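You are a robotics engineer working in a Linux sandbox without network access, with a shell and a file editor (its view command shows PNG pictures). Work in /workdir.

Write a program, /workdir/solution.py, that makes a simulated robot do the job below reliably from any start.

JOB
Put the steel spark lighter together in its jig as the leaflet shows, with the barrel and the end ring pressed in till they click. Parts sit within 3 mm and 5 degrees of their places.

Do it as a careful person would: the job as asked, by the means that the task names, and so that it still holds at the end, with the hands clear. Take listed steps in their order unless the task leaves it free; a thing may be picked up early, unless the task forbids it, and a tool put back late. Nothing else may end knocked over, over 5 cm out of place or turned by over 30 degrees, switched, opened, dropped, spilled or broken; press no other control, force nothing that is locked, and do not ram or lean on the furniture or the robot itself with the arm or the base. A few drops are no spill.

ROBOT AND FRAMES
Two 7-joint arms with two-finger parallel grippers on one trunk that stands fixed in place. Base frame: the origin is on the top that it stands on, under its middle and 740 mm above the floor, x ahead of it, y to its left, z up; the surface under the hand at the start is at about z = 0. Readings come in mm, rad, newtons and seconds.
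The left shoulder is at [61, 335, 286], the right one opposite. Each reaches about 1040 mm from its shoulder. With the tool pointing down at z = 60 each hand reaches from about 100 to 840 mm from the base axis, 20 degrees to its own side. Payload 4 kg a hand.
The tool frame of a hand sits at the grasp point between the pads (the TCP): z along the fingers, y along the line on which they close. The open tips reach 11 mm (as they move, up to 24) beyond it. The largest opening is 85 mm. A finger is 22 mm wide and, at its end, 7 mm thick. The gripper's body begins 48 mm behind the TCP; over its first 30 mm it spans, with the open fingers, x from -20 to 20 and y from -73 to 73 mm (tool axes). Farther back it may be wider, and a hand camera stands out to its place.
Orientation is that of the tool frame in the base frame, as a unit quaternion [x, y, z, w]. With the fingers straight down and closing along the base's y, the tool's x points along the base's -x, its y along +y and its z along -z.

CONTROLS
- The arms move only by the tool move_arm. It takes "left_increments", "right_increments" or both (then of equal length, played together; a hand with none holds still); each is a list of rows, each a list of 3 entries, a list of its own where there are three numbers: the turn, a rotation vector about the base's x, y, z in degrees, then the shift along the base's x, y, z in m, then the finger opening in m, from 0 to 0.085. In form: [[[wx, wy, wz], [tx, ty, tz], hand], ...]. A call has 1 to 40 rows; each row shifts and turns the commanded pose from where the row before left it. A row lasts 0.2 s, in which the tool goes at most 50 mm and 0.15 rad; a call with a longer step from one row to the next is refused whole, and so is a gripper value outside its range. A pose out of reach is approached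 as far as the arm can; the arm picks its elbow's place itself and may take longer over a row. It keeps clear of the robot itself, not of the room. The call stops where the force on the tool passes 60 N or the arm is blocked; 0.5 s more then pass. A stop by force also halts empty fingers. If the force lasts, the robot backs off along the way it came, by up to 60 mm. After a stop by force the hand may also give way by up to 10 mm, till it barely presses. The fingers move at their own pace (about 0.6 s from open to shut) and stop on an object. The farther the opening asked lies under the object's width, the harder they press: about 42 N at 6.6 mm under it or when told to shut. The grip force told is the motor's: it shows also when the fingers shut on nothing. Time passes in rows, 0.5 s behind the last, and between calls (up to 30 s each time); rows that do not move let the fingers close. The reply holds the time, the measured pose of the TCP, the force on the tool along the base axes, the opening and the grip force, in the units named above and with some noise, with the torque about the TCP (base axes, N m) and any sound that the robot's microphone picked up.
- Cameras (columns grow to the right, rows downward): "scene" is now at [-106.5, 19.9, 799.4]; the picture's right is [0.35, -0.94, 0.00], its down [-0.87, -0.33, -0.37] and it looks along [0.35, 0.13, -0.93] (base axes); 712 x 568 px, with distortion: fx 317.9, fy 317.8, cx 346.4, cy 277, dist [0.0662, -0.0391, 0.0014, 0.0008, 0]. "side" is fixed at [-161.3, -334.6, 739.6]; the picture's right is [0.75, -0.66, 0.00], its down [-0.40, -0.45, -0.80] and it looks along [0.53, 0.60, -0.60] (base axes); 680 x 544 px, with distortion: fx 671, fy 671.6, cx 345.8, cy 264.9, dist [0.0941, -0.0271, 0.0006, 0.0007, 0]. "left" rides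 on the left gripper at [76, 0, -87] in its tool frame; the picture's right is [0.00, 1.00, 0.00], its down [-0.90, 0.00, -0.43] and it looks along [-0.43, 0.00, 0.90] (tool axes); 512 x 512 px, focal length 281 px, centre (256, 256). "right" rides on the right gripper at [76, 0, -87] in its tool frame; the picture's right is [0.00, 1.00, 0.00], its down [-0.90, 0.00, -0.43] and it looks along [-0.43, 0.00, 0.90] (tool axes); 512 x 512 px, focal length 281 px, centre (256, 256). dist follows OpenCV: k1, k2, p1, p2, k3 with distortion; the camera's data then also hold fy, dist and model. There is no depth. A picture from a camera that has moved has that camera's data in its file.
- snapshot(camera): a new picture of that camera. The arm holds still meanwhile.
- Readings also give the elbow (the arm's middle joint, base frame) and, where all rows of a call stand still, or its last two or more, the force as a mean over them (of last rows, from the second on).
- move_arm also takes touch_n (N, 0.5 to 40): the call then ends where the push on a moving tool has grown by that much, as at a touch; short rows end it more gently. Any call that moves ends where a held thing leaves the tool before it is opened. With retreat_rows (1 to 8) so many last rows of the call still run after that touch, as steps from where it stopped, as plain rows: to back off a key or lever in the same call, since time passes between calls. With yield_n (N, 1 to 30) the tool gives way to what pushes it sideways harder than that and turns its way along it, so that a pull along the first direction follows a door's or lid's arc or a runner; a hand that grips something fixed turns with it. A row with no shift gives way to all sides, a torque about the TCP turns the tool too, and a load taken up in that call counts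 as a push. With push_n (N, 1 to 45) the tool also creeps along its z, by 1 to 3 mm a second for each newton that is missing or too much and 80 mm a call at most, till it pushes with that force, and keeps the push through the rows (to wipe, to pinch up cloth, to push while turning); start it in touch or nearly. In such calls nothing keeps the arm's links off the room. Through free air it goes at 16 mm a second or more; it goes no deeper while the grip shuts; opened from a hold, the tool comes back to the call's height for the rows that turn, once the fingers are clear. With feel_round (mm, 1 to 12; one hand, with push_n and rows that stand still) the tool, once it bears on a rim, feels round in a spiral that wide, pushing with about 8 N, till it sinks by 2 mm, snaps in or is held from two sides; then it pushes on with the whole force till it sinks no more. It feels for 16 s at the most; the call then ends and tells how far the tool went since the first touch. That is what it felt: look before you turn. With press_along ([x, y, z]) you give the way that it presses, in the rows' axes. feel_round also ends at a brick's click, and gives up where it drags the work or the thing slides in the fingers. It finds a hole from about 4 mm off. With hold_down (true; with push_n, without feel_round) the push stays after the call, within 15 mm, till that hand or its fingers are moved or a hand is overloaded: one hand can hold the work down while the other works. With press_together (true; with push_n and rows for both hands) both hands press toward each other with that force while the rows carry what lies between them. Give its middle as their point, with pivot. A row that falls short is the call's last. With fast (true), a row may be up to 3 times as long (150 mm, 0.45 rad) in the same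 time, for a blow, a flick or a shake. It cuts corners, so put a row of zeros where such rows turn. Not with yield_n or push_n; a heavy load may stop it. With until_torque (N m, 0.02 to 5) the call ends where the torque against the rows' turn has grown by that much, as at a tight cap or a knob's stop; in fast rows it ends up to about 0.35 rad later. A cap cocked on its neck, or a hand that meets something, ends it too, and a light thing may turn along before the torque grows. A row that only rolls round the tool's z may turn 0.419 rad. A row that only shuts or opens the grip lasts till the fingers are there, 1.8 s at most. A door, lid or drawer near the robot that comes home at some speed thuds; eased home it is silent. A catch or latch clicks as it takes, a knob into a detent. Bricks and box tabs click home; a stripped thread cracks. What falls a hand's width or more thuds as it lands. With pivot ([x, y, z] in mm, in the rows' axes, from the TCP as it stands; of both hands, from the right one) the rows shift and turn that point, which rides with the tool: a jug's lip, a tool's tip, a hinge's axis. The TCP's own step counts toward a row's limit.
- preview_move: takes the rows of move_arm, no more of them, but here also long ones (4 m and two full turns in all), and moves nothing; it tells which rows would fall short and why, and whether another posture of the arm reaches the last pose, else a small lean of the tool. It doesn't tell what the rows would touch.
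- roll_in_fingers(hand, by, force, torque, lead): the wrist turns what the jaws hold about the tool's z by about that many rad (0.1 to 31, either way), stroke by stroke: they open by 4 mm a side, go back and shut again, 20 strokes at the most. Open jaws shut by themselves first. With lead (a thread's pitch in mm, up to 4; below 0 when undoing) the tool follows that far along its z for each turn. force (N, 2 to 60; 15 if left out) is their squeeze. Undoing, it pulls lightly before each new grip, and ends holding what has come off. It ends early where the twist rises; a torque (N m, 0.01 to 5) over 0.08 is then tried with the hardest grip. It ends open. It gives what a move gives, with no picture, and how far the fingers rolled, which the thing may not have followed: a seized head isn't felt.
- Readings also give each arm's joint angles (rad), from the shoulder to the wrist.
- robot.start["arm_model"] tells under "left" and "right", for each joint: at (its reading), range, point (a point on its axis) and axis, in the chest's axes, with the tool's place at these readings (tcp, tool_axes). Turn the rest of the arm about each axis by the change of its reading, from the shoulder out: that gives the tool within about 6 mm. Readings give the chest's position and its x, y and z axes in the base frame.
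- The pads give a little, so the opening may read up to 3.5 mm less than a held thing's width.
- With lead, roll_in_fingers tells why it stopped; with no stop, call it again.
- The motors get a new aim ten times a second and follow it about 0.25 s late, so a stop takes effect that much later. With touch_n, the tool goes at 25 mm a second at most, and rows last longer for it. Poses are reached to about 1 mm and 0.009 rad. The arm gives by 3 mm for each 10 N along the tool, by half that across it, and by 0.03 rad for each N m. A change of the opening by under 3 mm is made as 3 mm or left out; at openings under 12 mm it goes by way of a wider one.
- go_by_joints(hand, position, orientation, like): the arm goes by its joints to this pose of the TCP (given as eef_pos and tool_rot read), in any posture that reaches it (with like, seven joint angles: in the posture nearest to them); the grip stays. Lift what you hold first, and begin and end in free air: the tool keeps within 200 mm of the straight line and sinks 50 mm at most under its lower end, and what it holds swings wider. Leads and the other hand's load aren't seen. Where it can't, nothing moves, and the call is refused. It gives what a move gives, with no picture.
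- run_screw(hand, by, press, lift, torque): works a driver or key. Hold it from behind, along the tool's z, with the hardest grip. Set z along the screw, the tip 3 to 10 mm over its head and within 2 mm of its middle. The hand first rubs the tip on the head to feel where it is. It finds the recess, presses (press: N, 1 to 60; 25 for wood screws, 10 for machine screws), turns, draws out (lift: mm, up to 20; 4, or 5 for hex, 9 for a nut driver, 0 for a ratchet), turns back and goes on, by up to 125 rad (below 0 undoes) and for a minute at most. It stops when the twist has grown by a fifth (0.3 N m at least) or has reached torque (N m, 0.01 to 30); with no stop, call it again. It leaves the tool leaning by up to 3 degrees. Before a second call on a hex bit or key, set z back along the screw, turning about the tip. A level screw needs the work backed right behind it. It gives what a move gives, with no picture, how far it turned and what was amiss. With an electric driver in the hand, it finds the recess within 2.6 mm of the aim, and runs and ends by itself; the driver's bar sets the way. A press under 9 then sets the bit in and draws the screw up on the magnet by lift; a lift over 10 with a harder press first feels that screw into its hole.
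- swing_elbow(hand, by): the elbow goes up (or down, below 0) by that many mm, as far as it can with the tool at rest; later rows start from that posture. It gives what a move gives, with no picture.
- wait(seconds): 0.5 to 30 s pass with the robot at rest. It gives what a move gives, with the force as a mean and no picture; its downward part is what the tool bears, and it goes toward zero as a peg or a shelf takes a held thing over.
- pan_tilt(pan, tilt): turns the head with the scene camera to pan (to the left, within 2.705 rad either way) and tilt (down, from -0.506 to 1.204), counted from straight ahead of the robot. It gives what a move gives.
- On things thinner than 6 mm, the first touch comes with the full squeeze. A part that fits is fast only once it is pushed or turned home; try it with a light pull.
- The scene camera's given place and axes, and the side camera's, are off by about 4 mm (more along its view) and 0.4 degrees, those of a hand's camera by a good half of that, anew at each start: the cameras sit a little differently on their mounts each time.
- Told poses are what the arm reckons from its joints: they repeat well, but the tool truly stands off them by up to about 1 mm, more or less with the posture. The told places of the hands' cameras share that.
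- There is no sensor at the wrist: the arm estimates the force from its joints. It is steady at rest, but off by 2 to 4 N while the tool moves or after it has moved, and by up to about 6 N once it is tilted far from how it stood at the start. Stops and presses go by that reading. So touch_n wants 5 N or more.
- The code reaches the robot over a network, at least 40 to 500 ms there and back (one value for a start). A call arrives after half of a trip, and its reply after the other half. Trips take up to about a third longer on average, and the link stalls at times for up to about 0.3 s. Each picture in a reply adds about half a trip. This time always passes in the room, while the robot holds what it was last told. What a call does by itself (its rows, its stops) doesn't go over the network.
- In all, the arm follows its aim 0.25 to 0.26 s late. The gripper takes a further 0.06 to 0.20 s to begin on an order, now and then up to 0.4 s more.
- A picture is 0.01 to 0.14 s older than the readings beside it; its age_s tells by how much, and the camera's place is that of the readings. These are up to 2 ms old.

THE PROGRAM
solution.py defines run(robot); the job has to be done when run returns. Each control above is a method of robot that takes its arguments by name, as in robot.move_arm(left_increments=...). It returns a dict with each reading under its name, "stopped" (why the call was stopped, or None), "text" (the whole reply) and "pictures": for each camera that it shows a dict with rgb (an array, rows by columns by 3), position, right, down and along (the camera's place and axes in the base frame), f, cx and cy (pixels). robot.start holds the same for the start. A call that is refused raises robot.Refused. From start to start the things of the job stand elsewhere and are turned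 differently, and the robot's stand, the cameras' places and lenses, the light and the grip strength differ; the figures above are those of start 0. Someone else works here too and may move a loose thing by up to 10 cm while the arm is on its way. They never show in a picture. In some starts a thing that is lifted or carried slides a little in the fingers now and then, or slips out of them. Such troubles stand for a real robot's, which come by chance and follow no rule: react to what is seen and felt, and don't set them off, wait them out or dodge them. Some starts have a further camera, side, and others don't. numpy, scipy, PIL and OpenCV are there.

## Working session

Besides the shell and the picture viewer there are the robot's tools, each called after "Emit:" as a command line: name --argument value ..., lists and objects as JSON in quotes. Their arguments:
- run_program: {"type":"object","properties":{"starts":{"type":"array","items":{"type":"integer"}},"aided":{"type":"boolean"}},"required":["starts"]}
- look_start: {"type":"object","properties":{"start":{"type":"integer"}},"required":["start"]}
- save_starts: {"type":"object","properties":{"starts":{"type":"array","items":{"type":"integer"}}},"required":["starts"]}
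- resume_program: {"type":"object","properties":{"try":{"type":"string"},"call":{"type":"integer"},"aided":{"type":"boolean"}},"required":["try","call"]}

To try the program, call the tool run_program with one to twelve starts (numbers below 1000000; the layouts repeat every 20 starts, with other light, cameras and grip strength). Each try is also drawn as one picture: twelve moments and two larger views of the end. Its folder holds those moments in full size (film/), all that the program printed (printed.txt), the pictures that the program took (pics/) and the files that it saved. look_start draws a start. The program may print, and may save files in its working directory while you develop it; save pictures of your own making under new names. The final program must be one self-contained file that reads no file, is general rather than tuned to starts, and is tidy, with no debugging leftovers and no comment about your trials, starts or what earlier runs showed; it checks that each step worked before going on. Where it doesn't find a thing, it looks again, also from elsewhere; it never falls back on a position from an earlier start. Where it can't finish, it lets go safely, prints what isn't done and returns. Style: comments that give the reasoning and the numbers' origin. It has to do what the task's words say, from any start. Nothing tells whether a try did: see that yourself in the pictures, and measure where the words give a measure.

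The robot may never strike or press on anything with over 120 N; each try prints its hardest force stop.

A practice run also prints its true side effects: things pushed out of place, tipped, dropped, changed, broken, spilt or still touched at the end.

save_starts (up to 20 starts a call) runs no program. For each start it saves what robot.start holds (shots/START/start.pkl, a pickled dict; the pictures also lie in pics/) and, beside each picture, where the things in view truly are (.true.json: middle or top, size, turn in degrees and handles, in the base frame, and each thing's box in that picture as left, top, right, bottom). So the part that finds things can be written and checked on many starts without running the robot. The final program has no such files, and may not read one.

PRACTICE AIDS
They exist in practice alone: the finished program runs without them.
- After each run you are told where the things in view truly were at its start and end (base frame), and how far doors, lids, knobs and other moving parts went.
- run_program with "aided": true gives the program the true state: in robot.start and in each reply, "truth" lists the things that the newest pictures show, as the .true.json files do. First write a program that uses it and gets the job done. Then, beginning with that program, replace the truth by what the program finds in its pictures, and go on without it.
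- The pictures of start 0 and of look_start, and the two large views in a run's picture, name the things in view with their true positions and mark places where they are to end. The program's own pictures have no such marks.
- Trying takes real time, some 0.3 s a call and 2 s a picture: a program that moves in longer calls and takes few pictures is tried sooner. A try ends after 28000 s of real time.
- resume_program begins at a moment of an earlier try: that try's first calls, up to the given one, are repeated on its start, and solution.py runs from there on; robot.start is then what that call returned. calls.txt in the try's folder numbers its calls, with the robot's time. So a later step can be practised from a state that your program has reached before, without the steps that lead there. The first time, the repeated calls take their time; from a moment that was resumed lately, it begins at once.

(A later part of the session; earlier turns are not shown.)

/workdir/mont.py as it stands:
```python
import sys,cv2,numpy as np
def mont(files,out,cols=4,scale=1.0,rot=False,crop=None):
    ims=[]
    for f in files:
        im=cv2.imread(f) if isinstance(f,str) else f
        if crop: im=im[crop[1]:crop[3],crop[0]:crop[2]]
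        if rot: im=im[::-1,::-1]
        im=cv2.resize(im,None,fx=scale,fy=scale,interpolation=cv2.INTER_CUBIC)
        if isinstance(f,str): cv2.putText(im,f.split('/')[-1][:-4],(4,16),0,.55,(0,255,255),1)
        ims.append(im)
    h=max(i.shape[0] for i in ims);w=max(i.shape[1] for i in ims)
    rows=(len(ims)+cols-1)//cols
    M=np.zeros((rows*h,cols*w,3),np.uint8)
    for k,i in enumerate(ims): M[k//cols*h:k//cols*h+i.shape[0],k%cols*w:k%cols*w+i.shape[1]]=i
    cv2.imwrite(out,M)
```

```bash
cd /workdir && cat src/30_fit.py src/35_find.py
```

```text
# --------------------------------------------------------------------------
# Pictures, and fitting bodies to their edges
# --------------------------------------------------------------------------

def ramp(values, zero, one):
    return np.clip((values - zero) / (one - zero), 0, 1)


def colour_classes(rgb):
    """How blue, red, yellow and grey each pixel is, from 0 to 1, whatever the light.

    Ratios of the channels don't change in shade. With the board's blue set to a
    warmth of -0.48, wood reads +0.5 and steel, black and white about 0; red has
    a greenness under -0.2, yellow over 0.12, and all else about 0.
    """
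    r, g, b = np.moveaxis(np.log(cv2.GaussianBlur(rgb, (0, 0), 0.8) + 6), 2, 0)
    warmth, green = r - b, g - (r + b) / 2
    board = (warmth < -0.2) & (g > np.log(60))
    if board.sum() > 1000:
        warmth, green = warmth - np.median(warmth[board]) - 0.48, green - np.median(green[board]) + 0.02
    red, yellow = ramp(green, -0.12, -0.24), ramp(green, 0.08, 0.16)
    plain = 1 - np.maximum(red, yellow)
    return {"blue": ramp(warmth, -0.28, -0.38) * plain, "red": red, "yellow": yellow,
            "grey": ramp(np.abs(warmth + 0.02), 0.33, 0.23) * plain}


class View:
    """A picture with its camera's pose. `screens` are the bodies that may hide things."""

    def __init__(self, picture, mount=None, screens=()):
        self.f, self.centre = picture["f"], np.array([picture["cx"], picture["cy"]]) - 0.5
        self.rgb = picture["rgb"].astype(np.float32)
        if "dist" in picture:
            lens = np.array([[self.f, 0, self.centre[0]], [0, self.f, self.centre[1]], [0, 0, 1]])
            self.rgb = cv2.undistort(self.rgb, lens, np.array(picture["dist"], float))
        axes = np.column_stack([picture[k] for k in ("right", "down", "along")])
        self.told = frame(Rotation.from_matrix(axes).as_matrix(), picture["position"])
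        self.T = self.told if mount is None else self.told @ mount
        self.screens = list(screens)
        self.colours = colour_classes(self.rgb)
        # Light smoothing takes out the grain; slopes are taken relative to the
        # brightness, so that an edge counts alike in light and in shade.
        smooth = cv2.GaussianBlur(self.rgb, (0, 0), 0.6)
        self.slopes = [cv2.Scharr(smooth, -1, dx, 1 - dx) / 32 for dx in (1, 0)]
        self.level = cv2.GaussianBlur(self.rgb.mean(2), (0, 0), 2.5) + 25

    @property
    def eye(self):
        return self.T[:3, 3]

    def project(self, points):
        local = apply(inv(self.T), points)
        return self.centre + self.f * local[..., :2] / np.maximum(local[..., 2:], 1)

    def ray(self, pixels):
        flat = (np.asarray(pixels, float) - self.centre) / self.f
        return unit(np.concatenate([flat, np.ones_like(flat[..., :1])], -1) @ self.T[:3, :3].T)

    def on_level(self, pixels, z):
        """Where the pixels' rays meet the height z."""
        ray = self.ray(pixels)
        return self.eye + ray * (z - self.eye[2]) / np.minimum(ray[..., 2:], -0.05)

    def scale(self, point):
        """Pixels to a millimetre at that point."""
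        return self.f / max(apply(inv(self.T), point)[2], 1)

    def cover(self, bodies):
        """A mask of the pixels that the bodies cover, each solid taken as convex."""
        mask = np.zeros(self.rgb.shape[:2], np.uint8)
        for body in bodies:
            for solid in body.solids:
                points = apply(body.T, solid.corners)
                points = points[(points - self.eye) @ self.T[:3, 2] > 20]
                if len(points) > 2:
                    cv2.fillConvexPoly(mask, cv2.convexHull(np.int32(self.project(points) * 8)), 1, shift=3)
        return mask

    def sees(self, points, bodies):
        """Which points lie in the picture with none of the bodies in front of them."""
        pixels = self.project(points)
        seen = np.all((pixels > 4) & (pixels < np.array(self.rgb.shape[1::-1]) - 5), 1)
        # Steps of 1 mm near the point catch the thinnest wall, the barrel's 1.5 mm.
        steps = np.r_[0.7:30:1.0, 30:170:2.5]
        towards = unit(self.eye - points)
        for body in bodies:
            size = np.linalg.norm(body.high - body.low) / 2
            live = seen & (np.linalg.norm(np.cross(body.middle - points, towards), axis=1) < size)
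            if live.any():
                trail = points[live, None] + steps[:, None] * towards[live, None]
                blocked = body.distance(trail.reshape(-1, 3), 0) < -0.12
                seen[live] = ~blocked.reshape(-1, len(steps)).any(1)
        return seen


def sample(image, pixels):
    pixels = pixels.astype(np.float32)
    return cv2.remap(image, pixels[..., 0], pixels[..., 1], cv2.INTER_CUBIC, borderMode=cv2.BORDER_REPLICATE)


class Trace:
    """A body's visible edge points in one view, with the picture's edges across each of them."""

    def __init__(self, view, body, others, width):
        self.view, self.body = view, body
        # A point every 2 pixels or so; big bodies get a few hundred in all.
        step = max(2 / view.scale(body.middle), np.linalg.norm(body.high - body.low) / 120)
        eye = apply(inv(body.T), view.eye)
        curves = [c for s in body.solids for c in s.edges(eye, step)]
        points = apply(body.T, np.vstack([c[0] for c in curves]))
        tangents = np.vstack([c[1] for c in curves]) @ body.T[:3, :3].T
        seen = view.sees(points, [body] + others + view.screens)
        self.points, tangents = points[seen], tangents[seen]
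        self.count = len(self.points)
        if not self.count:
            return
        self.pixels = view.project(self.points)
        along = unit(view.project(self.points + 0.1 * tangents) - self.pixels)
        self.normals = np.c_[-along[:, 1], along[:, 0]]
        # How far each pixel moves across its edge for a millimetre along x, y, z.
        self.gain = np.stack([((view.project(self.points + 0.1 * e) - self.pixels) * self.normals).sum(1) * 10
                              for e in np.eye(3)], 1)
        offsets = np.arange(-width - 1, width + 1.1, 0.5)
        grid = self.pixels[:, None] + offsets[:, None] * self.normals[:, None]
        gx, gy = (sample(g, grid) for g in view.slopes)
        across = ((gx * self.normals[:, :1, None] + gy * self.normals[:, 1:, None]) ** 2).sum(2)
        height = np.sqrt(across)
        a, b, c = height[:, :-2], height[:, 1:-1], height[:, 2:]
        self.offsets = offsets[1:-1] + 0.25 * (a - c) / np.minimum(a - 2 * b + c, -1e-6)
        # Grain gives a relative slope of about 0.02 a pixel; 0.07 counts as half an edge.
        # An edge that runs across the model's counts for nothing.
        relative = b / sample(view.level, grid[:, 1:-1])
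        aligned = (across / ((gx ** 2 + gy ** 2).sum(2) + 1e-6))[:, 1:-1]
        self.strength = ((b > a) & (b >= c)) * relative ** 2 / (relative ** 2 + 0.07 ** 2) * aligned ** 3
        best = np.argsort(-self.strength, 1)[:, :int(3 + width / 2)]
        self.strength = np.take_along_axis(self.strength, best, 1)
        self.offsets = np.take_along_axis(self.offsets, best, 1).clip(-99, 99)

    def match(self, moved, sigma):
        """Weights of the picture's edges, for points that have moved by `moved` pixels."""
        return self.strength * np.exp(-0.5 * ((self.offsets - moved[..., None]) / sigma) ** 2)

    def support(self, sigma=0.8):
        """The share of the points that lie on an edge of the picture."""
        return float(self.match(np.zeros(self.count), sigma).max(1).mean()) if self.count else 0.0

    def rows(self, pivot):
        """Pixel motion for a shift (mm) and a turn (rad) about the pivot."""
        return np.c_[self.gain, np.cross(self.points - pivot, self.gain)]


def looseness(mm, degrees, axes=None):
    """The weight matrix of a prior, from its spreads along and about three axes."""
    weights = np.diag(1 / np.r_[np.broadcast_to(mm, 3), np.radians(np.broadcast_to(degrees, 3))] ** 2)
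    both = np.kron(np.eye(2), np.eye(3) if axes is None else axes[:3, :3])
    return both @ weights @ both.T


def nudge(step, pivot):
    return shift(step[:3]) @ about(pivot, frame(Rotation.from_rotvec(step[3:]).as_matrix()))


def fit(views, free, cameras=(), fixed=(), width=5):
    """Move bodies, and cameras, till the bodies' edges lie on those of the pictures.

    free:    (body, prior) pairs; the prior ties the body to the pose it came with.
    cameras: (views, prior) pairs; the views share one error of the camera's
             mount, and the prior is in the camera's axes.
    Edges are sought within `width` pixels. Returns each free body's support.
    """
    bodies = [body for body, _ in free]
    priors = [prior for _, prior in list(free) + list(cameras)]
    prior = np.zeros((6 * len(priors),) * 2)
    for i, block in enumerate(priors):
        prior[6 * i:6 * i + 6, 6 * i:6 * i + 6] = block
    total = np.zeros(len(prior))
    for reach in (width, max(width / 2, 2.5), 2, None):
        traces = [Trace(v, b, [o for o in bodies + list(fixed) if o is not b], reach or 2)
                  for v in views for b in bodies]
        traces = [t for t in traces if t.count]
        if reach is None or not traces:
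            break
        jacobians = []
        for t in traces:
            J = np.zeros((t.count, len(total)))
            i = bodies.index(t.body)
            J[:, 6 * i:6 * i + 6] = t.rows(t.body.middle)
            for i, (group, _) in enumerate(cameras, len(bodies)):
                if t.view in group:
                    J[:, 6 * i:6 * i + 6] = -t.rows(t.view.eye) @ np.kron(np.eye(2), t.view.T[:3, :3])
            jacobians.append(J)
        step = np.zeros(len(total))
        # Edges are matched softly, first from afar and then ever more closely.
        for sigma in np.geomspace(reach / 2, max(reach / 6, 0.5), 10):
            lhs, rhs = prior.copy(), -prior @ total
            for t, J in zip(traces, jacobians):
                weights = t.match(J @ step, sigma)
                mass = weights.sum(1) + 1e-9
                # Neighbouring points err alike, so each counts for a third.
                trust = mass / (mass + 0.25) / (3 * sigma ** 2)
                lhs += J.T @ (J * trust[:, None])
                rhs += J.T @ (trust * (weights * t.offsets).sum(1) / mass)
            step = np.linalg.solve(lhs, rhs)
        total += step
        for i, body in enumerate(bodies):
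            body.T = nudge(step[6 * i:6 * i + 6], body.middle) @ body.T
        for i, (group, _) in enumerate(cameras, len(bodies)):
            for view in group:
                view.T = view.T @ nudge(step[6 * i:6 * i + 6], np.zeros(3))
    return [sum(t.support() * t.count for t in traces if t.body is b)
            / max(sum(t.count for t in traces if t.body is b), 1) for b in bodies]


# --------------------------------------------------------------------------
# Finding things in pictures
# --------------------------------------------------------------------------

# Both ends of these look and fit alike.
REVERSIBLE = ("crystal", "slug")
# Edge support plus colour fill: a right pose scores over 1, a wrong thing under 0.8.
FOUND, SURE = 0.85, 1.15


def square(size):
    return np.ones((size, size), np.uint8)


def spread(view, mask, z):
    """The mask's biggest patch, laid on the height z."""
    contours = cv2.findContours(mask, cv2.RETR_EXTERNAL, cv2.CHAIN_APPROX_SIMPLE)[0]
    if not contours:
        return np.zeros((0, 2), np.float32)
    return view.on_level(max(contours, key=cv2.contourArea)[:, 0], z)[:, :2].astype(np.float32)


def find_board(views):
    """The board, from the outline of its blue top; None if too little of it shows."""
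    masks = [cv2.morphologyEx(np.uint8(v.colours["blue"] > 0.5), cv2.MORPH_OPEN, square(3)) for v in views]
    points = np.vstack([spread(v, cv2.morphologyEx(m, cv2.MORPH_CLOSE, square(9)), 11) for v, m in zip(views, masks)])
    if len(points) < 4:
        return None
    (x, y), (a, b), degrees = cv2.minAreaRect(points)
    if abs(min(a, b) - 240) > 40 or abs(max(a, b) - 560) > 100:
        return None
    return SHAPES["board"].at(shift(x, y, 0) @ turn(Z, wrap(degrees + 90 * (a > b), 180)))


def find_leaflet(views, board):
    """The leaflet, from the long edge on which its pale sheet stands behind the board."""
    points = []
    for view in views:
        pixels = np.stack(np.meshgrid(*map(np.arange, view.rgb.shape[1::-1])), -1)
        x, y, _ = np.moveaxis(apply(inv(board.T), view.on_level(pixels, 0)), 2, 0)
        mask = np.uint8((view.colours["grey"] > 0.5) & (x > 115) & (np.abs(y) < 500))
        # Opening by 15 pixels (25 mm) takes off any part that leans on the sheet.
        points.append(spread(view, cv2.morphologyEx(mask, cv2.MORPH_OPEN, square(15)), 0))
    points = np.vstack(points)
    if len(points) < 4:
        return None
    hull = cv2.approxPolyDP(cv2.convexHull(points), 9, True)[:, 0]
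    edges = [(a, b) for a, b in zip(hull, np.roll(hull, -1, 0)) if abs(np.linalg.norm(b - a) - 420) < 40]
    if not edges:
        return None
    a, b = min(edges, key=lambda e: (e[0] + e[1]) @ board.T[:2, 0])
    return SHAPES["leaflet"].at(shift(*(a + b) / 2, 0) @ turn(Z, wrap(heading(b - a) + 90, 180)))


def ground(world, point):
    """The height of what a part at that place would rest on."""
    tops = [0.0]
    for body in (world[name] for name in ("board", "jig") if name in world):
        x, y, _ = apply(inv(body.T), point)
        tops += [body.foot[2] + s.high[2] for s in body.solids if s.distance(np.array([[x, y, s.high[2] - 0.1]]), 1) < 0]
    return max(tops)


def painted(body):
    """The coloured solids of a body, as a body."""
    return Body(body.name, [s for s in body.solids if s.colour], body.T)


def attitudes(name, upright):
    """The ways in which the part may stand, or else lie or lean, so close that its ends move by 8 mm."""
    shape = SHAPES[name]
    step = min(30, np.degrees(8 / np.linalg.norm(shape.corners - painted(shape).middle, axis=1).max()))
    spins = np.arange(0, 180, step) if name == "grip" else [0]
    if upright:
        return [turn(Z, s) for s in spins]
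    # Besides lying flat, parts lean on the board's edge or the leaflet by about 35 or 70 degrees.
    tilts = {"grip": (90,), "jig": (), "barrel": (90,), "electrode": (90,)}.get(name, (35, 70, 90, 110, 145))
    result = [turn(Z, h) @ turn(X, t) for t in tilts if t <= 90 or name not in REVERSIBLE for h in np.arange(0, 360, step)]
    if name == "grip":
        result += [turn(Z, h) @ turn(X, 30) @ turn(Z, s) for h in range(0, 360, 45) for s in range(0, 180, 20)]
    if name in ("grip", "ring"):
        result += [turn(Z, s) @ turn(X, 180) for s in spins]
    return result


def colour_map(view, name, others):
    """Where the picture has the part's colour, leaving out what the other things explain."""
    colour = painted(SHAPES[name]).solids[0].colour
    known = [b for b in others + view.screens if b.name not in ("table", "board")]
    if colour == "grey":
        # The holes in the rack and in the holder are grey too.
        known += [Body("board", b.solids[1:], b.T) for b in others if b.name == "board"]
    else:
        known = [b for b in known if any(s.colour == colour for s in b.solids) or b.name == "electrode"]
    return view.colours[colour] * (1 - cv2.dilate(view.cover(known), square(3)))


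def likeness(views, maps, body, others, sigma=0.8):
    """Edge support, plus how well the colour fills the body's outline and stops there."""
    scores, weights = [0], [1e-9]
    for view, colours in zip(views, maps):
        trace = Trace(view, body, others, max(2, 2 * sigma))
        inside = view.cover([painted(body)])
        if trace.count < 12 or not inside.any():
            continue
        around = cv2.dilate(inside, square(9)) - cv2.dilate(inside, square(3))
        fill = cv2.mean(colours, inside)[0] - cv2.mean(colours, around)[0]
        scores.append(trace.support(sigma) + fill)
        weights.append(trace.count)
    return float(np.average(scores, weights=weights))


def resting(body):
    """The prior of a part at rest: standing, it can only shift and spin."""
    if min(body.tilt, 180 - body.tilt) < 4:
        return looseness((4, 4, 0.7), (1, 1, 15) if body.name in ("barrel", "electrode") else (0.3, 0.3, 15))
    return looseness((4, 4, 2), 12)


def track(views, body, world, width=5):
    """The body fitted afresh from where it was, with its score."""
    body, others = body.at(body.T), [b for b in world.values() if b.name != body.name]
    fit(views, [(body, resting(body))], fixed=others, width=width)
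    return likeness(views, [colour_map(v, body.name, others) for v in views], body, others), body


def search(views, name, world, near=None):
    """The best (score, body) for the part, on any patch of its colour (within 45 mm of `near`)."""
    shape, others = SHAPES[name], [b for b in world.values() if b.name != name]
    maps = [colour_map(v, name, others) for v in views]
    size = np.prod(np.sort(painted(shape).high - painted(shape).low)[1:])
    patches = []
    for view, colours in zip(views, maps):
        # Opening takes off the grey line where blue and wood meet.
        mask = cv2.morphologyEx(np.uint8(colours > 0.5), cv2.MORPH_OPEN, square(3))
        _, _, stats, centres = cv2.connectedComponentsWithStats(mask)
        for area, pixel in zip(stats[1:, cv2.CC_STAT_AREA], centres[1:]):
            on_ray = near is None or np.linalg.norm(np.cross(near - view.eye, view.ray(pixel))) < 45
            if on_ray and 0.1 < area / view.scale(view.on_level(pixel, 20)) ** 2 / size < 3:
                patches.append((view, pixel))
    best = (0, None)
    for upright in (True, False):
        guesses = []
        for (view, pixel), T in itertools.product(patches, attitudes(name, upright)):
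            anchor, corners = painted(shape.at(T)).middle, shape.at(T).corners
            lowest = corners[corners[:, 2] < corners[:, 2].min() + 0.3].mean(0)
            # The patch gives a line of sight; resting on the ground gives the place along it.
            for level in {ground(world, view.on_level(pixel, z + anchor[2] - lowest[2]) + lowest - anchor) for z in (0, 11)}:
                body = shape.at(shift(view.on_level(pixel, level + anchor[2] - lowest[2]) - anchor) @ T)
                if not any(b.distance(body.corners, 0).min() < -6 for b in others if b.name in ("leaflet", "robot")):
                    guesses.append((likeness(views, maps, body, others, 2), body))
        for _, body in sorted(guesses, key=lambda g: -g[0])[:3 if upright else 6]:
            score, body = track(views, body, world)
            # A leaning pose has more freedom to fit, so it has to be clearly better.
            if score > best[0] + (0.05 if best[1] and not upright and best[1].tilt < 4 else 0):
                best = (score, body)
        if best[0] > SURE:
            break
    return best
```

```bash
cd /workdir && cat src/40_arms.py dev/rec.py dev/collect.py dev/ut.py t6.py
```

```text
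# --------------------------------------------------------------------------
# Arms: reach, routes and moves
# --------------------------------------------------------------------------

class Setback(Exception):
    """A step didn't work out; the message says what was seen or felt."""


# Link lengths from the robot's arm model; a link is at most 50 mm in radius.
UPPER_ARM, FOREARM, WRIST, LINK_RADIUS = 421, 314, 309.5, 50
# The least gap (mm) kept from each thing: about twice the error of its place.
MARGINS = {"table": 1, "board": 1, "leaflet": 4, "robot": 15, "hand": 15, "link": 15}
PART_MARGIN = 2.5
# Routes keep this much more, and stay above the tallest loose part (the plunger
# on the board, 64 mm), in case someone has put it elsewhere.
ROUTE_ROOM, ROUTE_FLOOR = 12, 75


def eased(A, B, spin, mm, degrees=8):
    """Poses from A to B that start and end slowly, with steps of at most mm and degrees.

    The tool's axis swings the short way while the tool spins about it by `spin`.
    """
    tilt = Rotation.from_matrix(swing(A[:3, 2], B[:3, 2])[:3, :3]).as_rotvec()
    line = (B - A)[:3, 3]
    rows = max(np.linalg.norm(line) / mm, np.hypot(np.degrees(np.linalg.norm(tilt)), spin) / degrees)
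    n = int(np.ceil(rows)) + 2
    speeds = np.r_[0.35, 0.7, np.ones(max(n - 3, 0)), 0.7, 0.35] if rows > 1 else np.ones(1)
    return [frame(Rotation.from_rotvec(s * tilt).as_matrix() @ A[:3, :3], A[:3, 3] + s * line) @ turn(Z, s * spin)
            for s in np.cumsum(speeds) / speeds.sum()]


class Arm:
    """One arm. `readings` and `world` (bodies by name) are shared with the other one."""

    def __init__(self, robot, side, readings, world):
        self.robot, self.side, self.readings, self.world = robot, side, readings, world
        self.sign = 1 if side == "left" else -1
        self.shoulder = np.array([60.0, 330 * self.sign, 286])
        self.other = None
        self.opening = 85          # the opening last asked for
        self.load = None           # the held part, in the tool frame
        self.mount = np.eye(4)     # from the camera's told pose to its true one
        self.heard = ""

    def read(self, what):
        return np.array(self.readings[f"{self.side}_{what}"], float)

    @property
    def T(self):
        return frame(Rotation.from_quat(self.read("tool_rot")).as_matrix(), self.read("eef_pos"))

    @property
    def gap(self):
        return int(np.clip(np.round(self.read("finger_gap")), 0, 85))

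    def posture(self, T):
        """Elbow, wrist and the last joint's roll (degrees) with the elbow held high."""
        wrist = apply(T, (0, 0, -WRIST))
        span, line = np.linalg.norm(wrist - self.shoulder), unit(wrist - self.shoulder)
        along = np.clip((span ** 2 + UPPER_ARM ** 2 - FOREARM ** 2) / (2 * span), -UPPER_ARM, UPPER_ARM)
        elbow = self.shoulder + along * line + np.sqrt(UPPER_ARM ** 2 - along ** 2) * unit(Z - line[2] * line)
        hinge = np.cross(wrist - elbow, T[:3, 2]) @ T[:3, :3]
        return elbow, wrist, float(np.degrees(np.arctan2(-hinge[0], -hinge[1])))

    def strain(self, T):
        """0 in an easy posture, rising to 1 a little short of the joints' ends."""
        elbow, wrist, roll = self.posture(T)
        span, bend = np.linalg.norm(wrist - self.shoulder), angle(wrist - elbow, T[:3, 2])
        twist = angle(np.cross(elbow - self.shoulder, wrist - elbow), np.cross(wrist - elbow, T[:3, 2]))
        # The joints allow spans of 262 to 722 mm, a bend of 117 and a roll of 175
        # degrees; with the wrist nearly straight, its joints would whip round.
        return max(0, (span - 640) / 65, (330 - span) / 50, (bend - 98) / 12, (45 - bend) / 20,
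                   (twist - 70) / 40, (abs(roll) - 125) / 38)

    def bodies(self):
        """The arm as it stands, as an obstacle for the other one."""
        joints = [self.shoulder, self.read("elbow"), apply(self.T, (0, 0, -WRIST))]
        links = [Body("link", [rod(LINK_RADIUS, (-30, np.linalg.norm(b - a) + 30))], shift(a) @ swing(Z, b - a))
                 for a, b in zip(joints, joints[1:])]
        return links + [hand_shape(self.gap).at(self.T)]

    def obstacles(self, skip=(), other=True):
        return [b for b in self.world.values() if b.name not in skip] + (self.other.bodies() if other else [])

    def room(self, poses, gap, obstacles, load=None, reach=ROUTE_ROOM):
        """What is left over the margins at the tightest of the poses, `reach` at the most."""
        local = hand_points(gap) if load is None else np.vstack([hand_points(gap), load.skin(6)])
        points = np.vstack([apply(T, local) for T in poses])
        joints = [self.posture(T)[:2] for T in poses]
        bones = np.vstack([np.vstack([np.linspace(self.shoulder, e, 9)[4:], np.linspace(e, w, 9)]) for e, w in joints])
        least = reach
        for body in obstacles:
            margin = MARGINS.get(body.name, PART_MARGIN)
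            least = min(least, body.distance(points, reach + margin).min() - margin)
            if body.name in ("leaflet", "robot", "hand", "link"):
                margin += LINK_RADIUS
                least = min(least, body.distance(bones, reach + margin).min() - margin)
            if least < 0:
                break
        return least

    def play(self, poses, rest=0, **options):
        """Run the poses as rows, counted from the measured pose. False if the call ended early."""
        poses = [self.T] + list(poses)
        poses += poses[-1:] * rest
        rows = [[np.degrees(turn_vector(A, B)).tolist(), ((B - A)[:3, 3] / 1000).tolist(), self.opening / 1000]
                for A, B in zip(poses, poses[1:])]
        for i in range(0, len(rows), 40):
            reply = self.robot.move_arm(**{self.side + "_increments": rows[i:i + 40]}, **options)
            self.readings.update(reply)
            self.heard += "".join(line for line in reply["text"].splitlines() if line.startswith("heard"))
            if reply["stopped"] or "out of reach" in reply["text"]:
                return False
        return True

    def slide(self, goal, mm=15, rest=0, **options):
        """Go straight to a pose nearby."""
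        left = inv(swing(self.T[:3, 2], goal[:3, 2]) @ self.T) @ goal
        return self.play(eased(self.T, goal, heading(left[:3, 0]), mm), rest, **options)

    def set_fingers(self, opening):
        self.opening = opening
        self.play([], rest=2)

    def settle(self, goal, point=(0, 0, 0), within=0.5, tries=4):
        """Creep up on a pose till `point` (tool frame) is that near to its place.

        Friction leaves the joints up to 0.7 mm short of their aim and then lets
        them jump, so only a part of what is missing is asked for each time.
        """
        for _ in range(tries):
            here, miss = apply(self.T, point), apply(goal, point) - apply(self.T, point)
            twist = turn_vector(self.T, goal)
            if np.linalg.norm(miss * [1, 1, 0.5]) < within and np.linalg.norm(twist) < np.radians(0.6):
                break
            share = 1 if np.linalg.norm(miss) > 2 else 0.7
            self.slide(nudge(share * np.r_[miss, twist], here) @ self.T, rest=1)

    def route(self, goal):
        """Rows' poses to the goal: direct if that is free, else up, across and down."""
        start = self.T
        roll = self.posture(start)[2]
        joint = self.sign * np.degrees(self.read("joint angles")[6])
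        # The last joint can't pass its ends, so the spin goes the way that keeps it between them.
        swung = frame((swing(start[:3, 2], goal[:3, 2]) @ start)[:3, :3], goal[:3, 3])
        spin = self.posture(goal)[2] - (joint + wrap(roll - joint) + wrap(self.posture(swung)[2] - roll))
        gap, obstacles = max(self.gap, self.opening), self.obstacles()
        local = hand_points(gap) if self.load is None else np.vstack([hand_points(gap), self.load.skin(6)])
        mm = 45 if self.load is None else 25
        top = max(start[2, 3], goal[2, 3])
        for height in [None] + list(np.arange(top, max(top, 400) + 1, 20)):
            A, B = (T if height is None else shift(0, 0, height - T[2, 3]) @ T for T in (start, goal))
            across = [A] + eased(A, B, spin, 15)
            if min(apply(T, local)[:, 2].min() for T in across) < ROUTE_FLOOR:
                continue
            if self.room(across, gap, obstacles, self.load) < ROUTE_ROOM:
                continue
            if self.room(eased(B, goal, 0, 12), gap, obstacles, self.load) < 0:
                break
            return eased(start, A, 0, mm) + eased(A, B, spin, mm) + eased(B, goal, 0, mm)
        raise Setback(f"the {self.side} hand has no free way")

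    def travel(self, goal):
        if not self.play(self.route(goal)) or np.linalg.norm((self.T - goal)[:3, 3]) > 8:
            raise Setback(f"the {self.side} hand was stopped on its way")

    def look(self):
        picture = self.robot.snapshot(camera=self.side)["pictures"][self.side]
        fingers = Body("hand", hand_shape(self.gap).solids[:9], self.T)
        return View(picture, self.mount, [fingers] + self.other.bodies())


def stance(target, distance, azimuth, elevation, pitch=0, aside=0):
    """The tool pose whose camera sees the target from that way, with the tool pitched toward it."""
    T = turn(Z, azimuth + 180) @ DOWN @ turn(Y, -pitch)
    eye = target + apply(turn(Z, azimuth) @ turn(Y, -elevation), (distance, aside, 0))
    return shift(eye) @ T @ shift(-LENS)


# ---- dev recorder ----
import pickle as _pk, traceback as _tb, time as _tm
np.set_printoptions(precision=2, suppress=True, linewidth=200)
LOG = []
class _Rec:
    def __init__(s, r): s._r = r; s.start = r.start; s.Refused = r.Refused; s.n = 0; s.truth = {}; s.clock = 0; s.upd(r.start)
    def upd(s, rep):
        for o in rep.get('truth') or []: s.truth[o['name'].split()[-1]] = o
        s.clock = rep.get('clock', s.clock)
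    def __getattr__(s, name):
        f = getattr(s._r, name)
        def g(**k):
            s.n += 1
            rep = f(**k); s.upd(rep)
            for c, p in (rep.get('pictures') or {}).items(): p['n'] = (s.n, c)
            LOG.append(('call', s.n, name, k, {a: b for a, b in rep.items() if a != 'pictures'}))
            odd = [l[:260] for l in rep['text'].split('\n') if l.startswith(('heard', 'stopped in')) or 'out of reach' in l]
            if odd: print('   #%d t=%.0f' % (s.n, s.clock), odd)
            return rep
        return g
_vinit = View.__init__
def _vi(self, picture, *a, **k):
    _vinit(self, picture, *a, **k); self.n = picture.get('n')
View.__init__ = _vi
def _b(b): return (b.name, b.T.copy(), len(b.solids), 2 * b.solids[0].low[1] if b.name == 'hand' else 0)
def _v(v): return dict(n=v.n, T=v.T.copy(), told=v.told, screens=[_b(b) for b in v.screens if b.name != 'link'])
_run = run
def run(robot):
    global R
    R = _Rec(robot)
    for c, p in robot.start['pictures'].items(): p['n'] = (0, c)
    try: _run(R)
    except Exception: print(_tb.format_exc())
    print('END t=%.0f calls=%d cpu=%.0f' % (R.clock, R.n, _tm.process_time()))
    _pk.dump(LOG, open('log.pkl', 'wb'))


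def run(robot):
    readings, world = dict(robot.start), {n: SHAPES[n].at(np.eye(4)) for n in ("table", "robot")}
    L, Rr = arms = [Arm(robot, s, readings, world) for s in ("left", "right")]
    L.other, Rr.other = Rr, L
    tr = robot.truth
    J = np.array(tr['jig']['centre']) * [1, 1, 0]
    world['jig'] = SHAPES['jig'].at(shift(J + [0, 0, 11])); world['board'] = SHAPES['board'].at(shift(J - [10, 0, 0]))
    o = tr['leaflet']; world['leaflet'] = SHAPES['leaflet'].at(shift(np.array(o['centre']) * [1, 1, 0]) @ turn(Z, o['yaw'] + 90) @ shift(-96.5, 0, 0))
    world['barrel'] = SHAPES['barrel'].at(shift(J + [52.3, 98, 11])); world['electrode'] = SHAPES['electrode'].at(shift(J + [52.6, 158, 11]))
    def shot(a, tag):
        v = a.look(); e, w, roll = a.posture(a.T)
        LOG.append(('shot', tag, a.side, _v(v), a.T))
        print(tag, a.side, 't', readings['clock'], 'roll %.0f j7 %.0f' % (roll, a.sign * np.degrees(a.read('joint angles')[6])), 'elbow off %.0f' % np.linalg.norm(e - a.read('elbow')), 'strain %.2f' % a.strain(a.T))
    B = J - [10, 0, 0]
    def park(a): a.travel(shift(390, a.sign * max(440, a.sign * B[1] + 400), 330) @ turn(Z, 180) @ DOWN)
    for a in arms: park(a)
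    for a in arms:
        a.travel(stance(B + [85, 150 * a.sign, 0], 430, 0, 90)); shot(a, 'survey')
        az = heading(J - a.shoulder)
        for d in (-110, 0, 110):
            a.travel(stance(J + [0, 0, 60], 250, az + d, 68, aside=d * .3)); shot(a, 'calib')
        for n in ('grip', 'crystal', 'slug', 'plunger', 'ring', 'barrel', 'electrode'):
            if n not in tr: continue
            c = np.array(tr[n]['centre'], float)
            if n in ('barrel', 'electrode'): c[2] = tr[n]['foot_top_z'][1] - 20
            mine = a.sign * c[1] > 0
            if np.linalg.norm((c - a.shoulder)[:2]) < 300: mine = False
            if np.linalg.norm((c - a.other.shoulder)[:2]) < 300: mine = True
            if not mine: continue
            best = None
            for d in (190, 220, 260, 300):
                for az in range(0, 360, 20):
                    P = [stance(c, d, az, 62, aside=s) for s in (-45, 45)]
                    cost = max(a.strain(T) for T in P) * 2 + abs(wrap(a.posture(P[0])[2] - a.posture(a.T)[2])) / 300
                    if max(a.strain(T) for T in P) > 1 or (best and cost > best[0]): continue
                    if a.room(P, 85, a.obstacles()) < 12: continue
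                    trail = np.vstack([np.linspace(c, apply(T, LENS), 60)[5:] for T in P])
                    if min(world[k].distance(trail, 20).min() for k in ('jig', 'barrel', 'electrode', 'leaflet') if k != n) < 12: continue
                    best = (cost, P)
                if best: break
            if not best: print('no view', n); continue
            for T in best[1]: a.travel(T); shot(a, n)
        park(a)
    LOG.append(('truth', dict(tr)))
import glob,json,pickle,sys
import numpy as np,cv2
from mont import mont
np.set_printoptions(precision=2,suppress=True,linewidth=170)
def load_src(upto='99'):
    import types
    m=types.ModuleType('S'); src=''.join(open(f).read() for f in sorted(glob.glob('/workdir/src/*.py')) if f.split('/')[-1][:2]<=upto)
    open('/tmp/S.py','w').write(src); exec(compile(src,'/tmp/S.py','exec'),m.__dict__); return m
def pic(path):
    d=json.load(open(path[:-4]+'.json')); d['rgb']=cv2.imread(path)[:,:,::-1].copy(); return d
def overlay(S,view,bodies,tag='',size=420,margin=10,fixed=(),rot=True,plain=False,centre=None,half=None):
    P=np.vstack([view.project(b.skin(5)) for b in bodies]); c=(P.min(0)+P.max(0))/2; h=(P.max(0)-P.min(0)).max()/2+margin
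    if centre is not None: c=np.array(centre,float)
    if half is not None: h=half
    s=size/(2*h); M=np.array([[s,0,size/2-s*c[0]],[0,s,size/2-s*c[1]]])
    if rot: M=-M+[[0,0,size],[0,0,size]]
    im=cv2.warpAffine(np.ascontiguousarray(view.rgb[:,:,::-1]),M,(size,size),flags=cv2.INTER_CUBIC)
    im=(255*(im.clip(0,255)/255)**0.7).astype(np.uint8)
    if not plain:
      for b in bodies:
        t=S.Trace(view,b,[o for o in list(bodies)+list(fixed) if o is not b],2)
        if not t.count: continue
        m=t.match(np.zeros(t.count),.8).max(1)
        for p,w in zip(t.pixels@M[:,:2].T+M[:,2],m):
            cv2.circle(im,tuple(np.round(p*8).astype(int)),8,(0,255,0) if w>.35 else (255,0,255),-1,cv2.LINE_AA,3)
    cv2.putText(im,tag,(3,13),0,.45,(0,255,255),1)
    return im
class Run:
    def __init__(s,S,d):
        s.S=S; s.d=d if d.startswith('runs') else sorted(glob.glob(f'runs/*{d}'))[-1]; s.L=pickle.load(open(s.d+'/log.pkl','rb'))
        ns=[e[1] for e in s.L if e[0]=='call' and e[2]=='snapshot']
        fs=[f for f in sorted(glob.glob(s.d+'/pics/*.png'),key=lambda f:int(f.split('/')[-1].split('_')[0])) if '/000_' not in f]
        s.files=dict(zip(ns,fs)); s.truth=([e[1] for e in s.L if e[0]=='truth'] or [None])[-1]
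    def file(s,n): return s.files[n[0]] if n[0] else f'{s.d}/pics/000_{n[1]}.png'
    def body(s,b):
        S=s.S
        if b[0]=='hand': return S.Body('hand',S.hand_shape(int(round(b[3]))).solids[:b[2]],b[1])
        return S.SHAPES[b[0]].at(b[1].copy())
    def view(s,v):
        V=s.S.View(pic(s.file(v['n'])),screens=[s.body(b) for b in v['screens']]); V.T=v['T'].copy(); V.n=v['n']; return V
    def shots(s,tag,side=None): return [s.view(e[3]) for e in s.L if e[0]=='shot' and e[1]==tag and side in(None,e[2])]
def tomo(S,pairs,rs,zs,vis=True):
    """mean oriented edge strength on circles (r,z) of bodies; pairs=(view,body)"""
    a=np.linspace(0,2*np.pi,48,endpoint=False); Z,Rr,A=np.meshgrid(zs,rs,a,indexing='ij')
    P=np.stack([Rr*np.cos(A),Rr*np.sin(A),Z],-1).reshape(-1,3); Tn=np.stack([-np.sin(A),np.cos(A),0*A],-1).reshape(-1,3)
    acc=0
    for v,b in pairs:
        p=v.project(S.apply(b.T,P)); t=S.unit(v.project(S.apply(b.T,P+.1*Tn))-p)
        g=p.reshape(len(zs),-1,2); gx,gy=(S.sample(s,g).reshape(-1,3) for s in v.slopes); lev=S.sample(v.level,g).reshape(-1)
        ac=np.linalg.norm(-gx*t[:,1:]+gy*t[:,:1],axis=1)/lev; al=np.linalg.norm(gx*t[:,:1]+gy*t[:,1:],axis=1)/lev
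        acc=acc+np.sqrt(np.maximum(ac-al,0)).reshape(len(zs),len(rs),-1).mean(2)
    return acc/len(pairs)
def tomoimg(S,pairs,name,rr,zr,step=.2,px=24):
    rs=np.arange(*rr,step); zs=np.arange(*zr,step); m=tomo(S,pairs,rs,zs)
    from scipy.ndimage import maximum_filter
    pk=np.argwhere((m==maximum_filter(m,7))&(m>m.min()+.3*(m.max()-m.min())))
    print(name,'peaks',[(round(float(rs[j]),1),round(float(zs[i]),1),round(float(m[i,j]),2)) for i,j in sorted(pk,key=lambda q:-m[q[0],q[1]])[:9]])
    im=cv2.applyColorMap((255*(m-m.min())/(m.max()-m.min())).astype(np.uint8)[::-1],cv2.COLORMAP_INFERNO); im=cv2.resize(im,None,fx=px*step,fy=px*step,interpolation=cv2.INTER_CUBIC)
    for so in S.SHAPES[name].solids:
        if not so.y: cv2.polylines(im,[np.round(np.c_[(so.outline[:,0]-rs[0]+step/2)*px,(zs[-1]+step/2-so.outline[:,1])*px]).astype(np.int32)],True,(0,255,0),1)
    cv2.putText(im,name,(3,13),0,.45,(255,255,255),1); return im
def calibrated(S,R,side):
    J=np.array(R.truth['jig']['centre'])*[1,1,0]+[0,0,11]
    V=R.shots('calib',side)+R.shots('survey',side); jig=S.SHAPES['jig'].at(S.shift(J+[2,-2,0]))
    s=S.fit(V,[(jig,S.looseness((5,5,.1),.05))],[(V,S.looseness((2,2,3),.3))],width=8)
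    return S.inv(V[0].told)@V[0].T,jig,V,s[0],J
DATA=sorted(glob.glob('runs/009*')+glob.glob('runs/010*'))
from dev.ut import *
S=load_src(); import time
from multiprocessing import Pool
cv2.setNumThreads(1)
def job(d):
    R=Run(S,d); V=[]; M={}; out=''; ims=[]
    for side in('left','right'):
        M[side],jig,W,s,J=calibrated(S,R,side); V.append(W[3])
    w={n:S.SHAPES[n].at(np.eye(4)) for n in('table','robot')}
    b=w['board']=S.find_board(V); l=w['leaflet']=S.find_leaflet(V,b)
    S.fit(V,[(b,S.looseness((5,5,.1),(.01,.01,1))),(l,S.looseness((5,5,.1),(.01,.01,1)))],fixed=[jig],width=8)
    def rep(n,s,b,t):
        o=R.truth[n]
        if b is None: return f' {n[:4]} NONE'
        e=np.linalg.norm(b.middle-o['centre']); dt=b.tilt-o['tilt']%180
        return f' {n[:4]} {s:.2f} e{e:.1f}'+(f' dt{dt:.0f}' if abs(dt)>2 else '')+(f' [{t:.0f}s]' if t>1.5 else '')+('!!' if e>4 or abs(dt)>8 else '')
    for n,y in(('barrel',98),('electrode',158)):
        s,w[n]=S.track(V,S.SHAPES[n].at(b.T@S.shift(62.5,y,11)),w); out+=rep(n,s,w[n],0)
    for n in('jig','grip','plunger','ring','crystal','slug'):
        t=time.time(); s,x=S.search(V,n,w); out+=rep(n,s,x,time.time()-t)
        if x: w[n]=x
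    out+='\n     close:'
    for n in('barrel','electrode','grip','plunger','ring','crystal','slug'):
        for side in M:
            W=R.shots(n,side)
            if not W: continue
            for v in W: v.T=v.told@M[side]
            t=time.time(); s,x=S.track(W,w[n],w) if n in('barrel','electrode') else S.search(W,n,w,np.array(R.truth[n]['centre'])); out+=rep(n,s,x,time.time()-t)
            if x and (R.truth[n]['tilt']>2 or s<1.05 or x.tilt>3) and n not in('barrel','electrode'): ims+=[overlay(S,v,[x],d[-7:]+' %.2f'%s,size=330,fixed=[b],rot=False) for v in W]
    return d[-7:]+out,ims
res=Pool(2).map(job,DATA)
for o,_ in res: print(o)
mont([i for _,im in res for i in im],'a.png',6)
```

View /workdir/start0/pics/000_side.png

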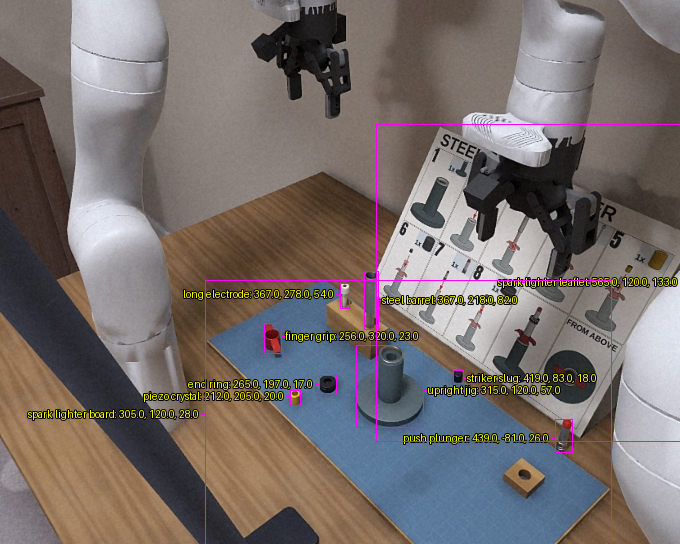

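```bash
cd /workdir && cat tab.py mont.py && python tab.py 2>&1 | head -80; ls runs/010_start22 runs/010_start22/pics | head -40
```

```text
import json,pickle,glob,sys
import numpy as np
def truth(i):
    d={}
    for f in sorted(glob.glob(f'shots/{i}/pics/*.true.json')):
        for o in json.load(open(f))['things']: d[o['name']]=o
    return d
if __name__=='__main__':
  for i in map(int,sys.argv[1:]):
    s=pickle.load(open(f'shots/{i}/start.pkl','rb'))
    t=truth(i)
    j=np.array(t['upright jig']['centre'])
    print('==',i,'side' in s['pictures'],'jig',j,t['upright jig']['yaw'],'leaf',t['spark lighter leaflet']['centre'],t['spark lighter leaflet']['yaw'],'L',s['left_eef_pos'],'R',s['right_eef_pos'], [n for n in t if n not in ('finger grip','long electrode','piezo crystal','striker slug','push plunger','steel barrel','end ring','upright jig','spark lighter leaflet','spark lighter board')])
    out=''
    for n in ['finger grip','piezo crystal','striker slug','push plunger','end ring','long electrode','steel barrel']:
        if n not in t: out+=n+' none '; continue
        o=t[n];c=o['centre']
        out+=f" {n.split()[1][:5]}({c[0]-j[0]:.0f},{c[1]-j[1]:.0f},z{c[2]:.0f},y{o['yaw']:.0f},t{o['tilt']})"
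    print(out)
import sys,cv2,numpy as np
def mont(files,out,cols=4,scale=1.0,rot=False,crop=None):
    ims=[]
    for f in files:
        im=cv2.imread(f) if isinstance(f,str) else f
        if crop: im=im[crop[1]:crop[3],crop[0]:crop[2]]
        if rot: im=im[::-1,::-1]
        im=cv2.resize(im,None,fx=scale,fy=scale,interpolation=cv2.INTER_CUBIC)
        if isinstance(f,str): cv2.putText(im,f.split('/')[-1][:-4],(4,16),0,.55,(0,255,255),1)
        ims.append(im)
    h=max(i.shape[0] for i in ims);w=max(i.shape[1] for i in ims)
    rows=(len(ims)+cols-1)//cols
    M=np.zeros((rows*h,cols*w,3),np.uint8)
    for k,i in enumerate(ims): M[k//cols*h:k//cols*h+i.shape[0],k%cols*w:k%cols*w+i.shape[1]]=i
    cv2.imwrite(out,M)
runs/010_start22:
calls.txt
film
film.png
log.pkl
pics
printed.txt
solution.py

runs/010_start22/pics:
000_left.json
000_left.png
000_right.json
000_right.png
000_scene.json
000_scene.png
000_side.json
000_side.png
006_left.json
006_left.png
009_left.json
009_left.png
011_left.json
011_left.png
014_left.json
014_left.png
016_left.json
016_left.png
019_left.json
019_left.png
022_left.json
022_left.png
024_left.json
024_left.png
027_left.json
027_left.png
029_left.json
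029_left.png
032_left.json
032_left.png
```

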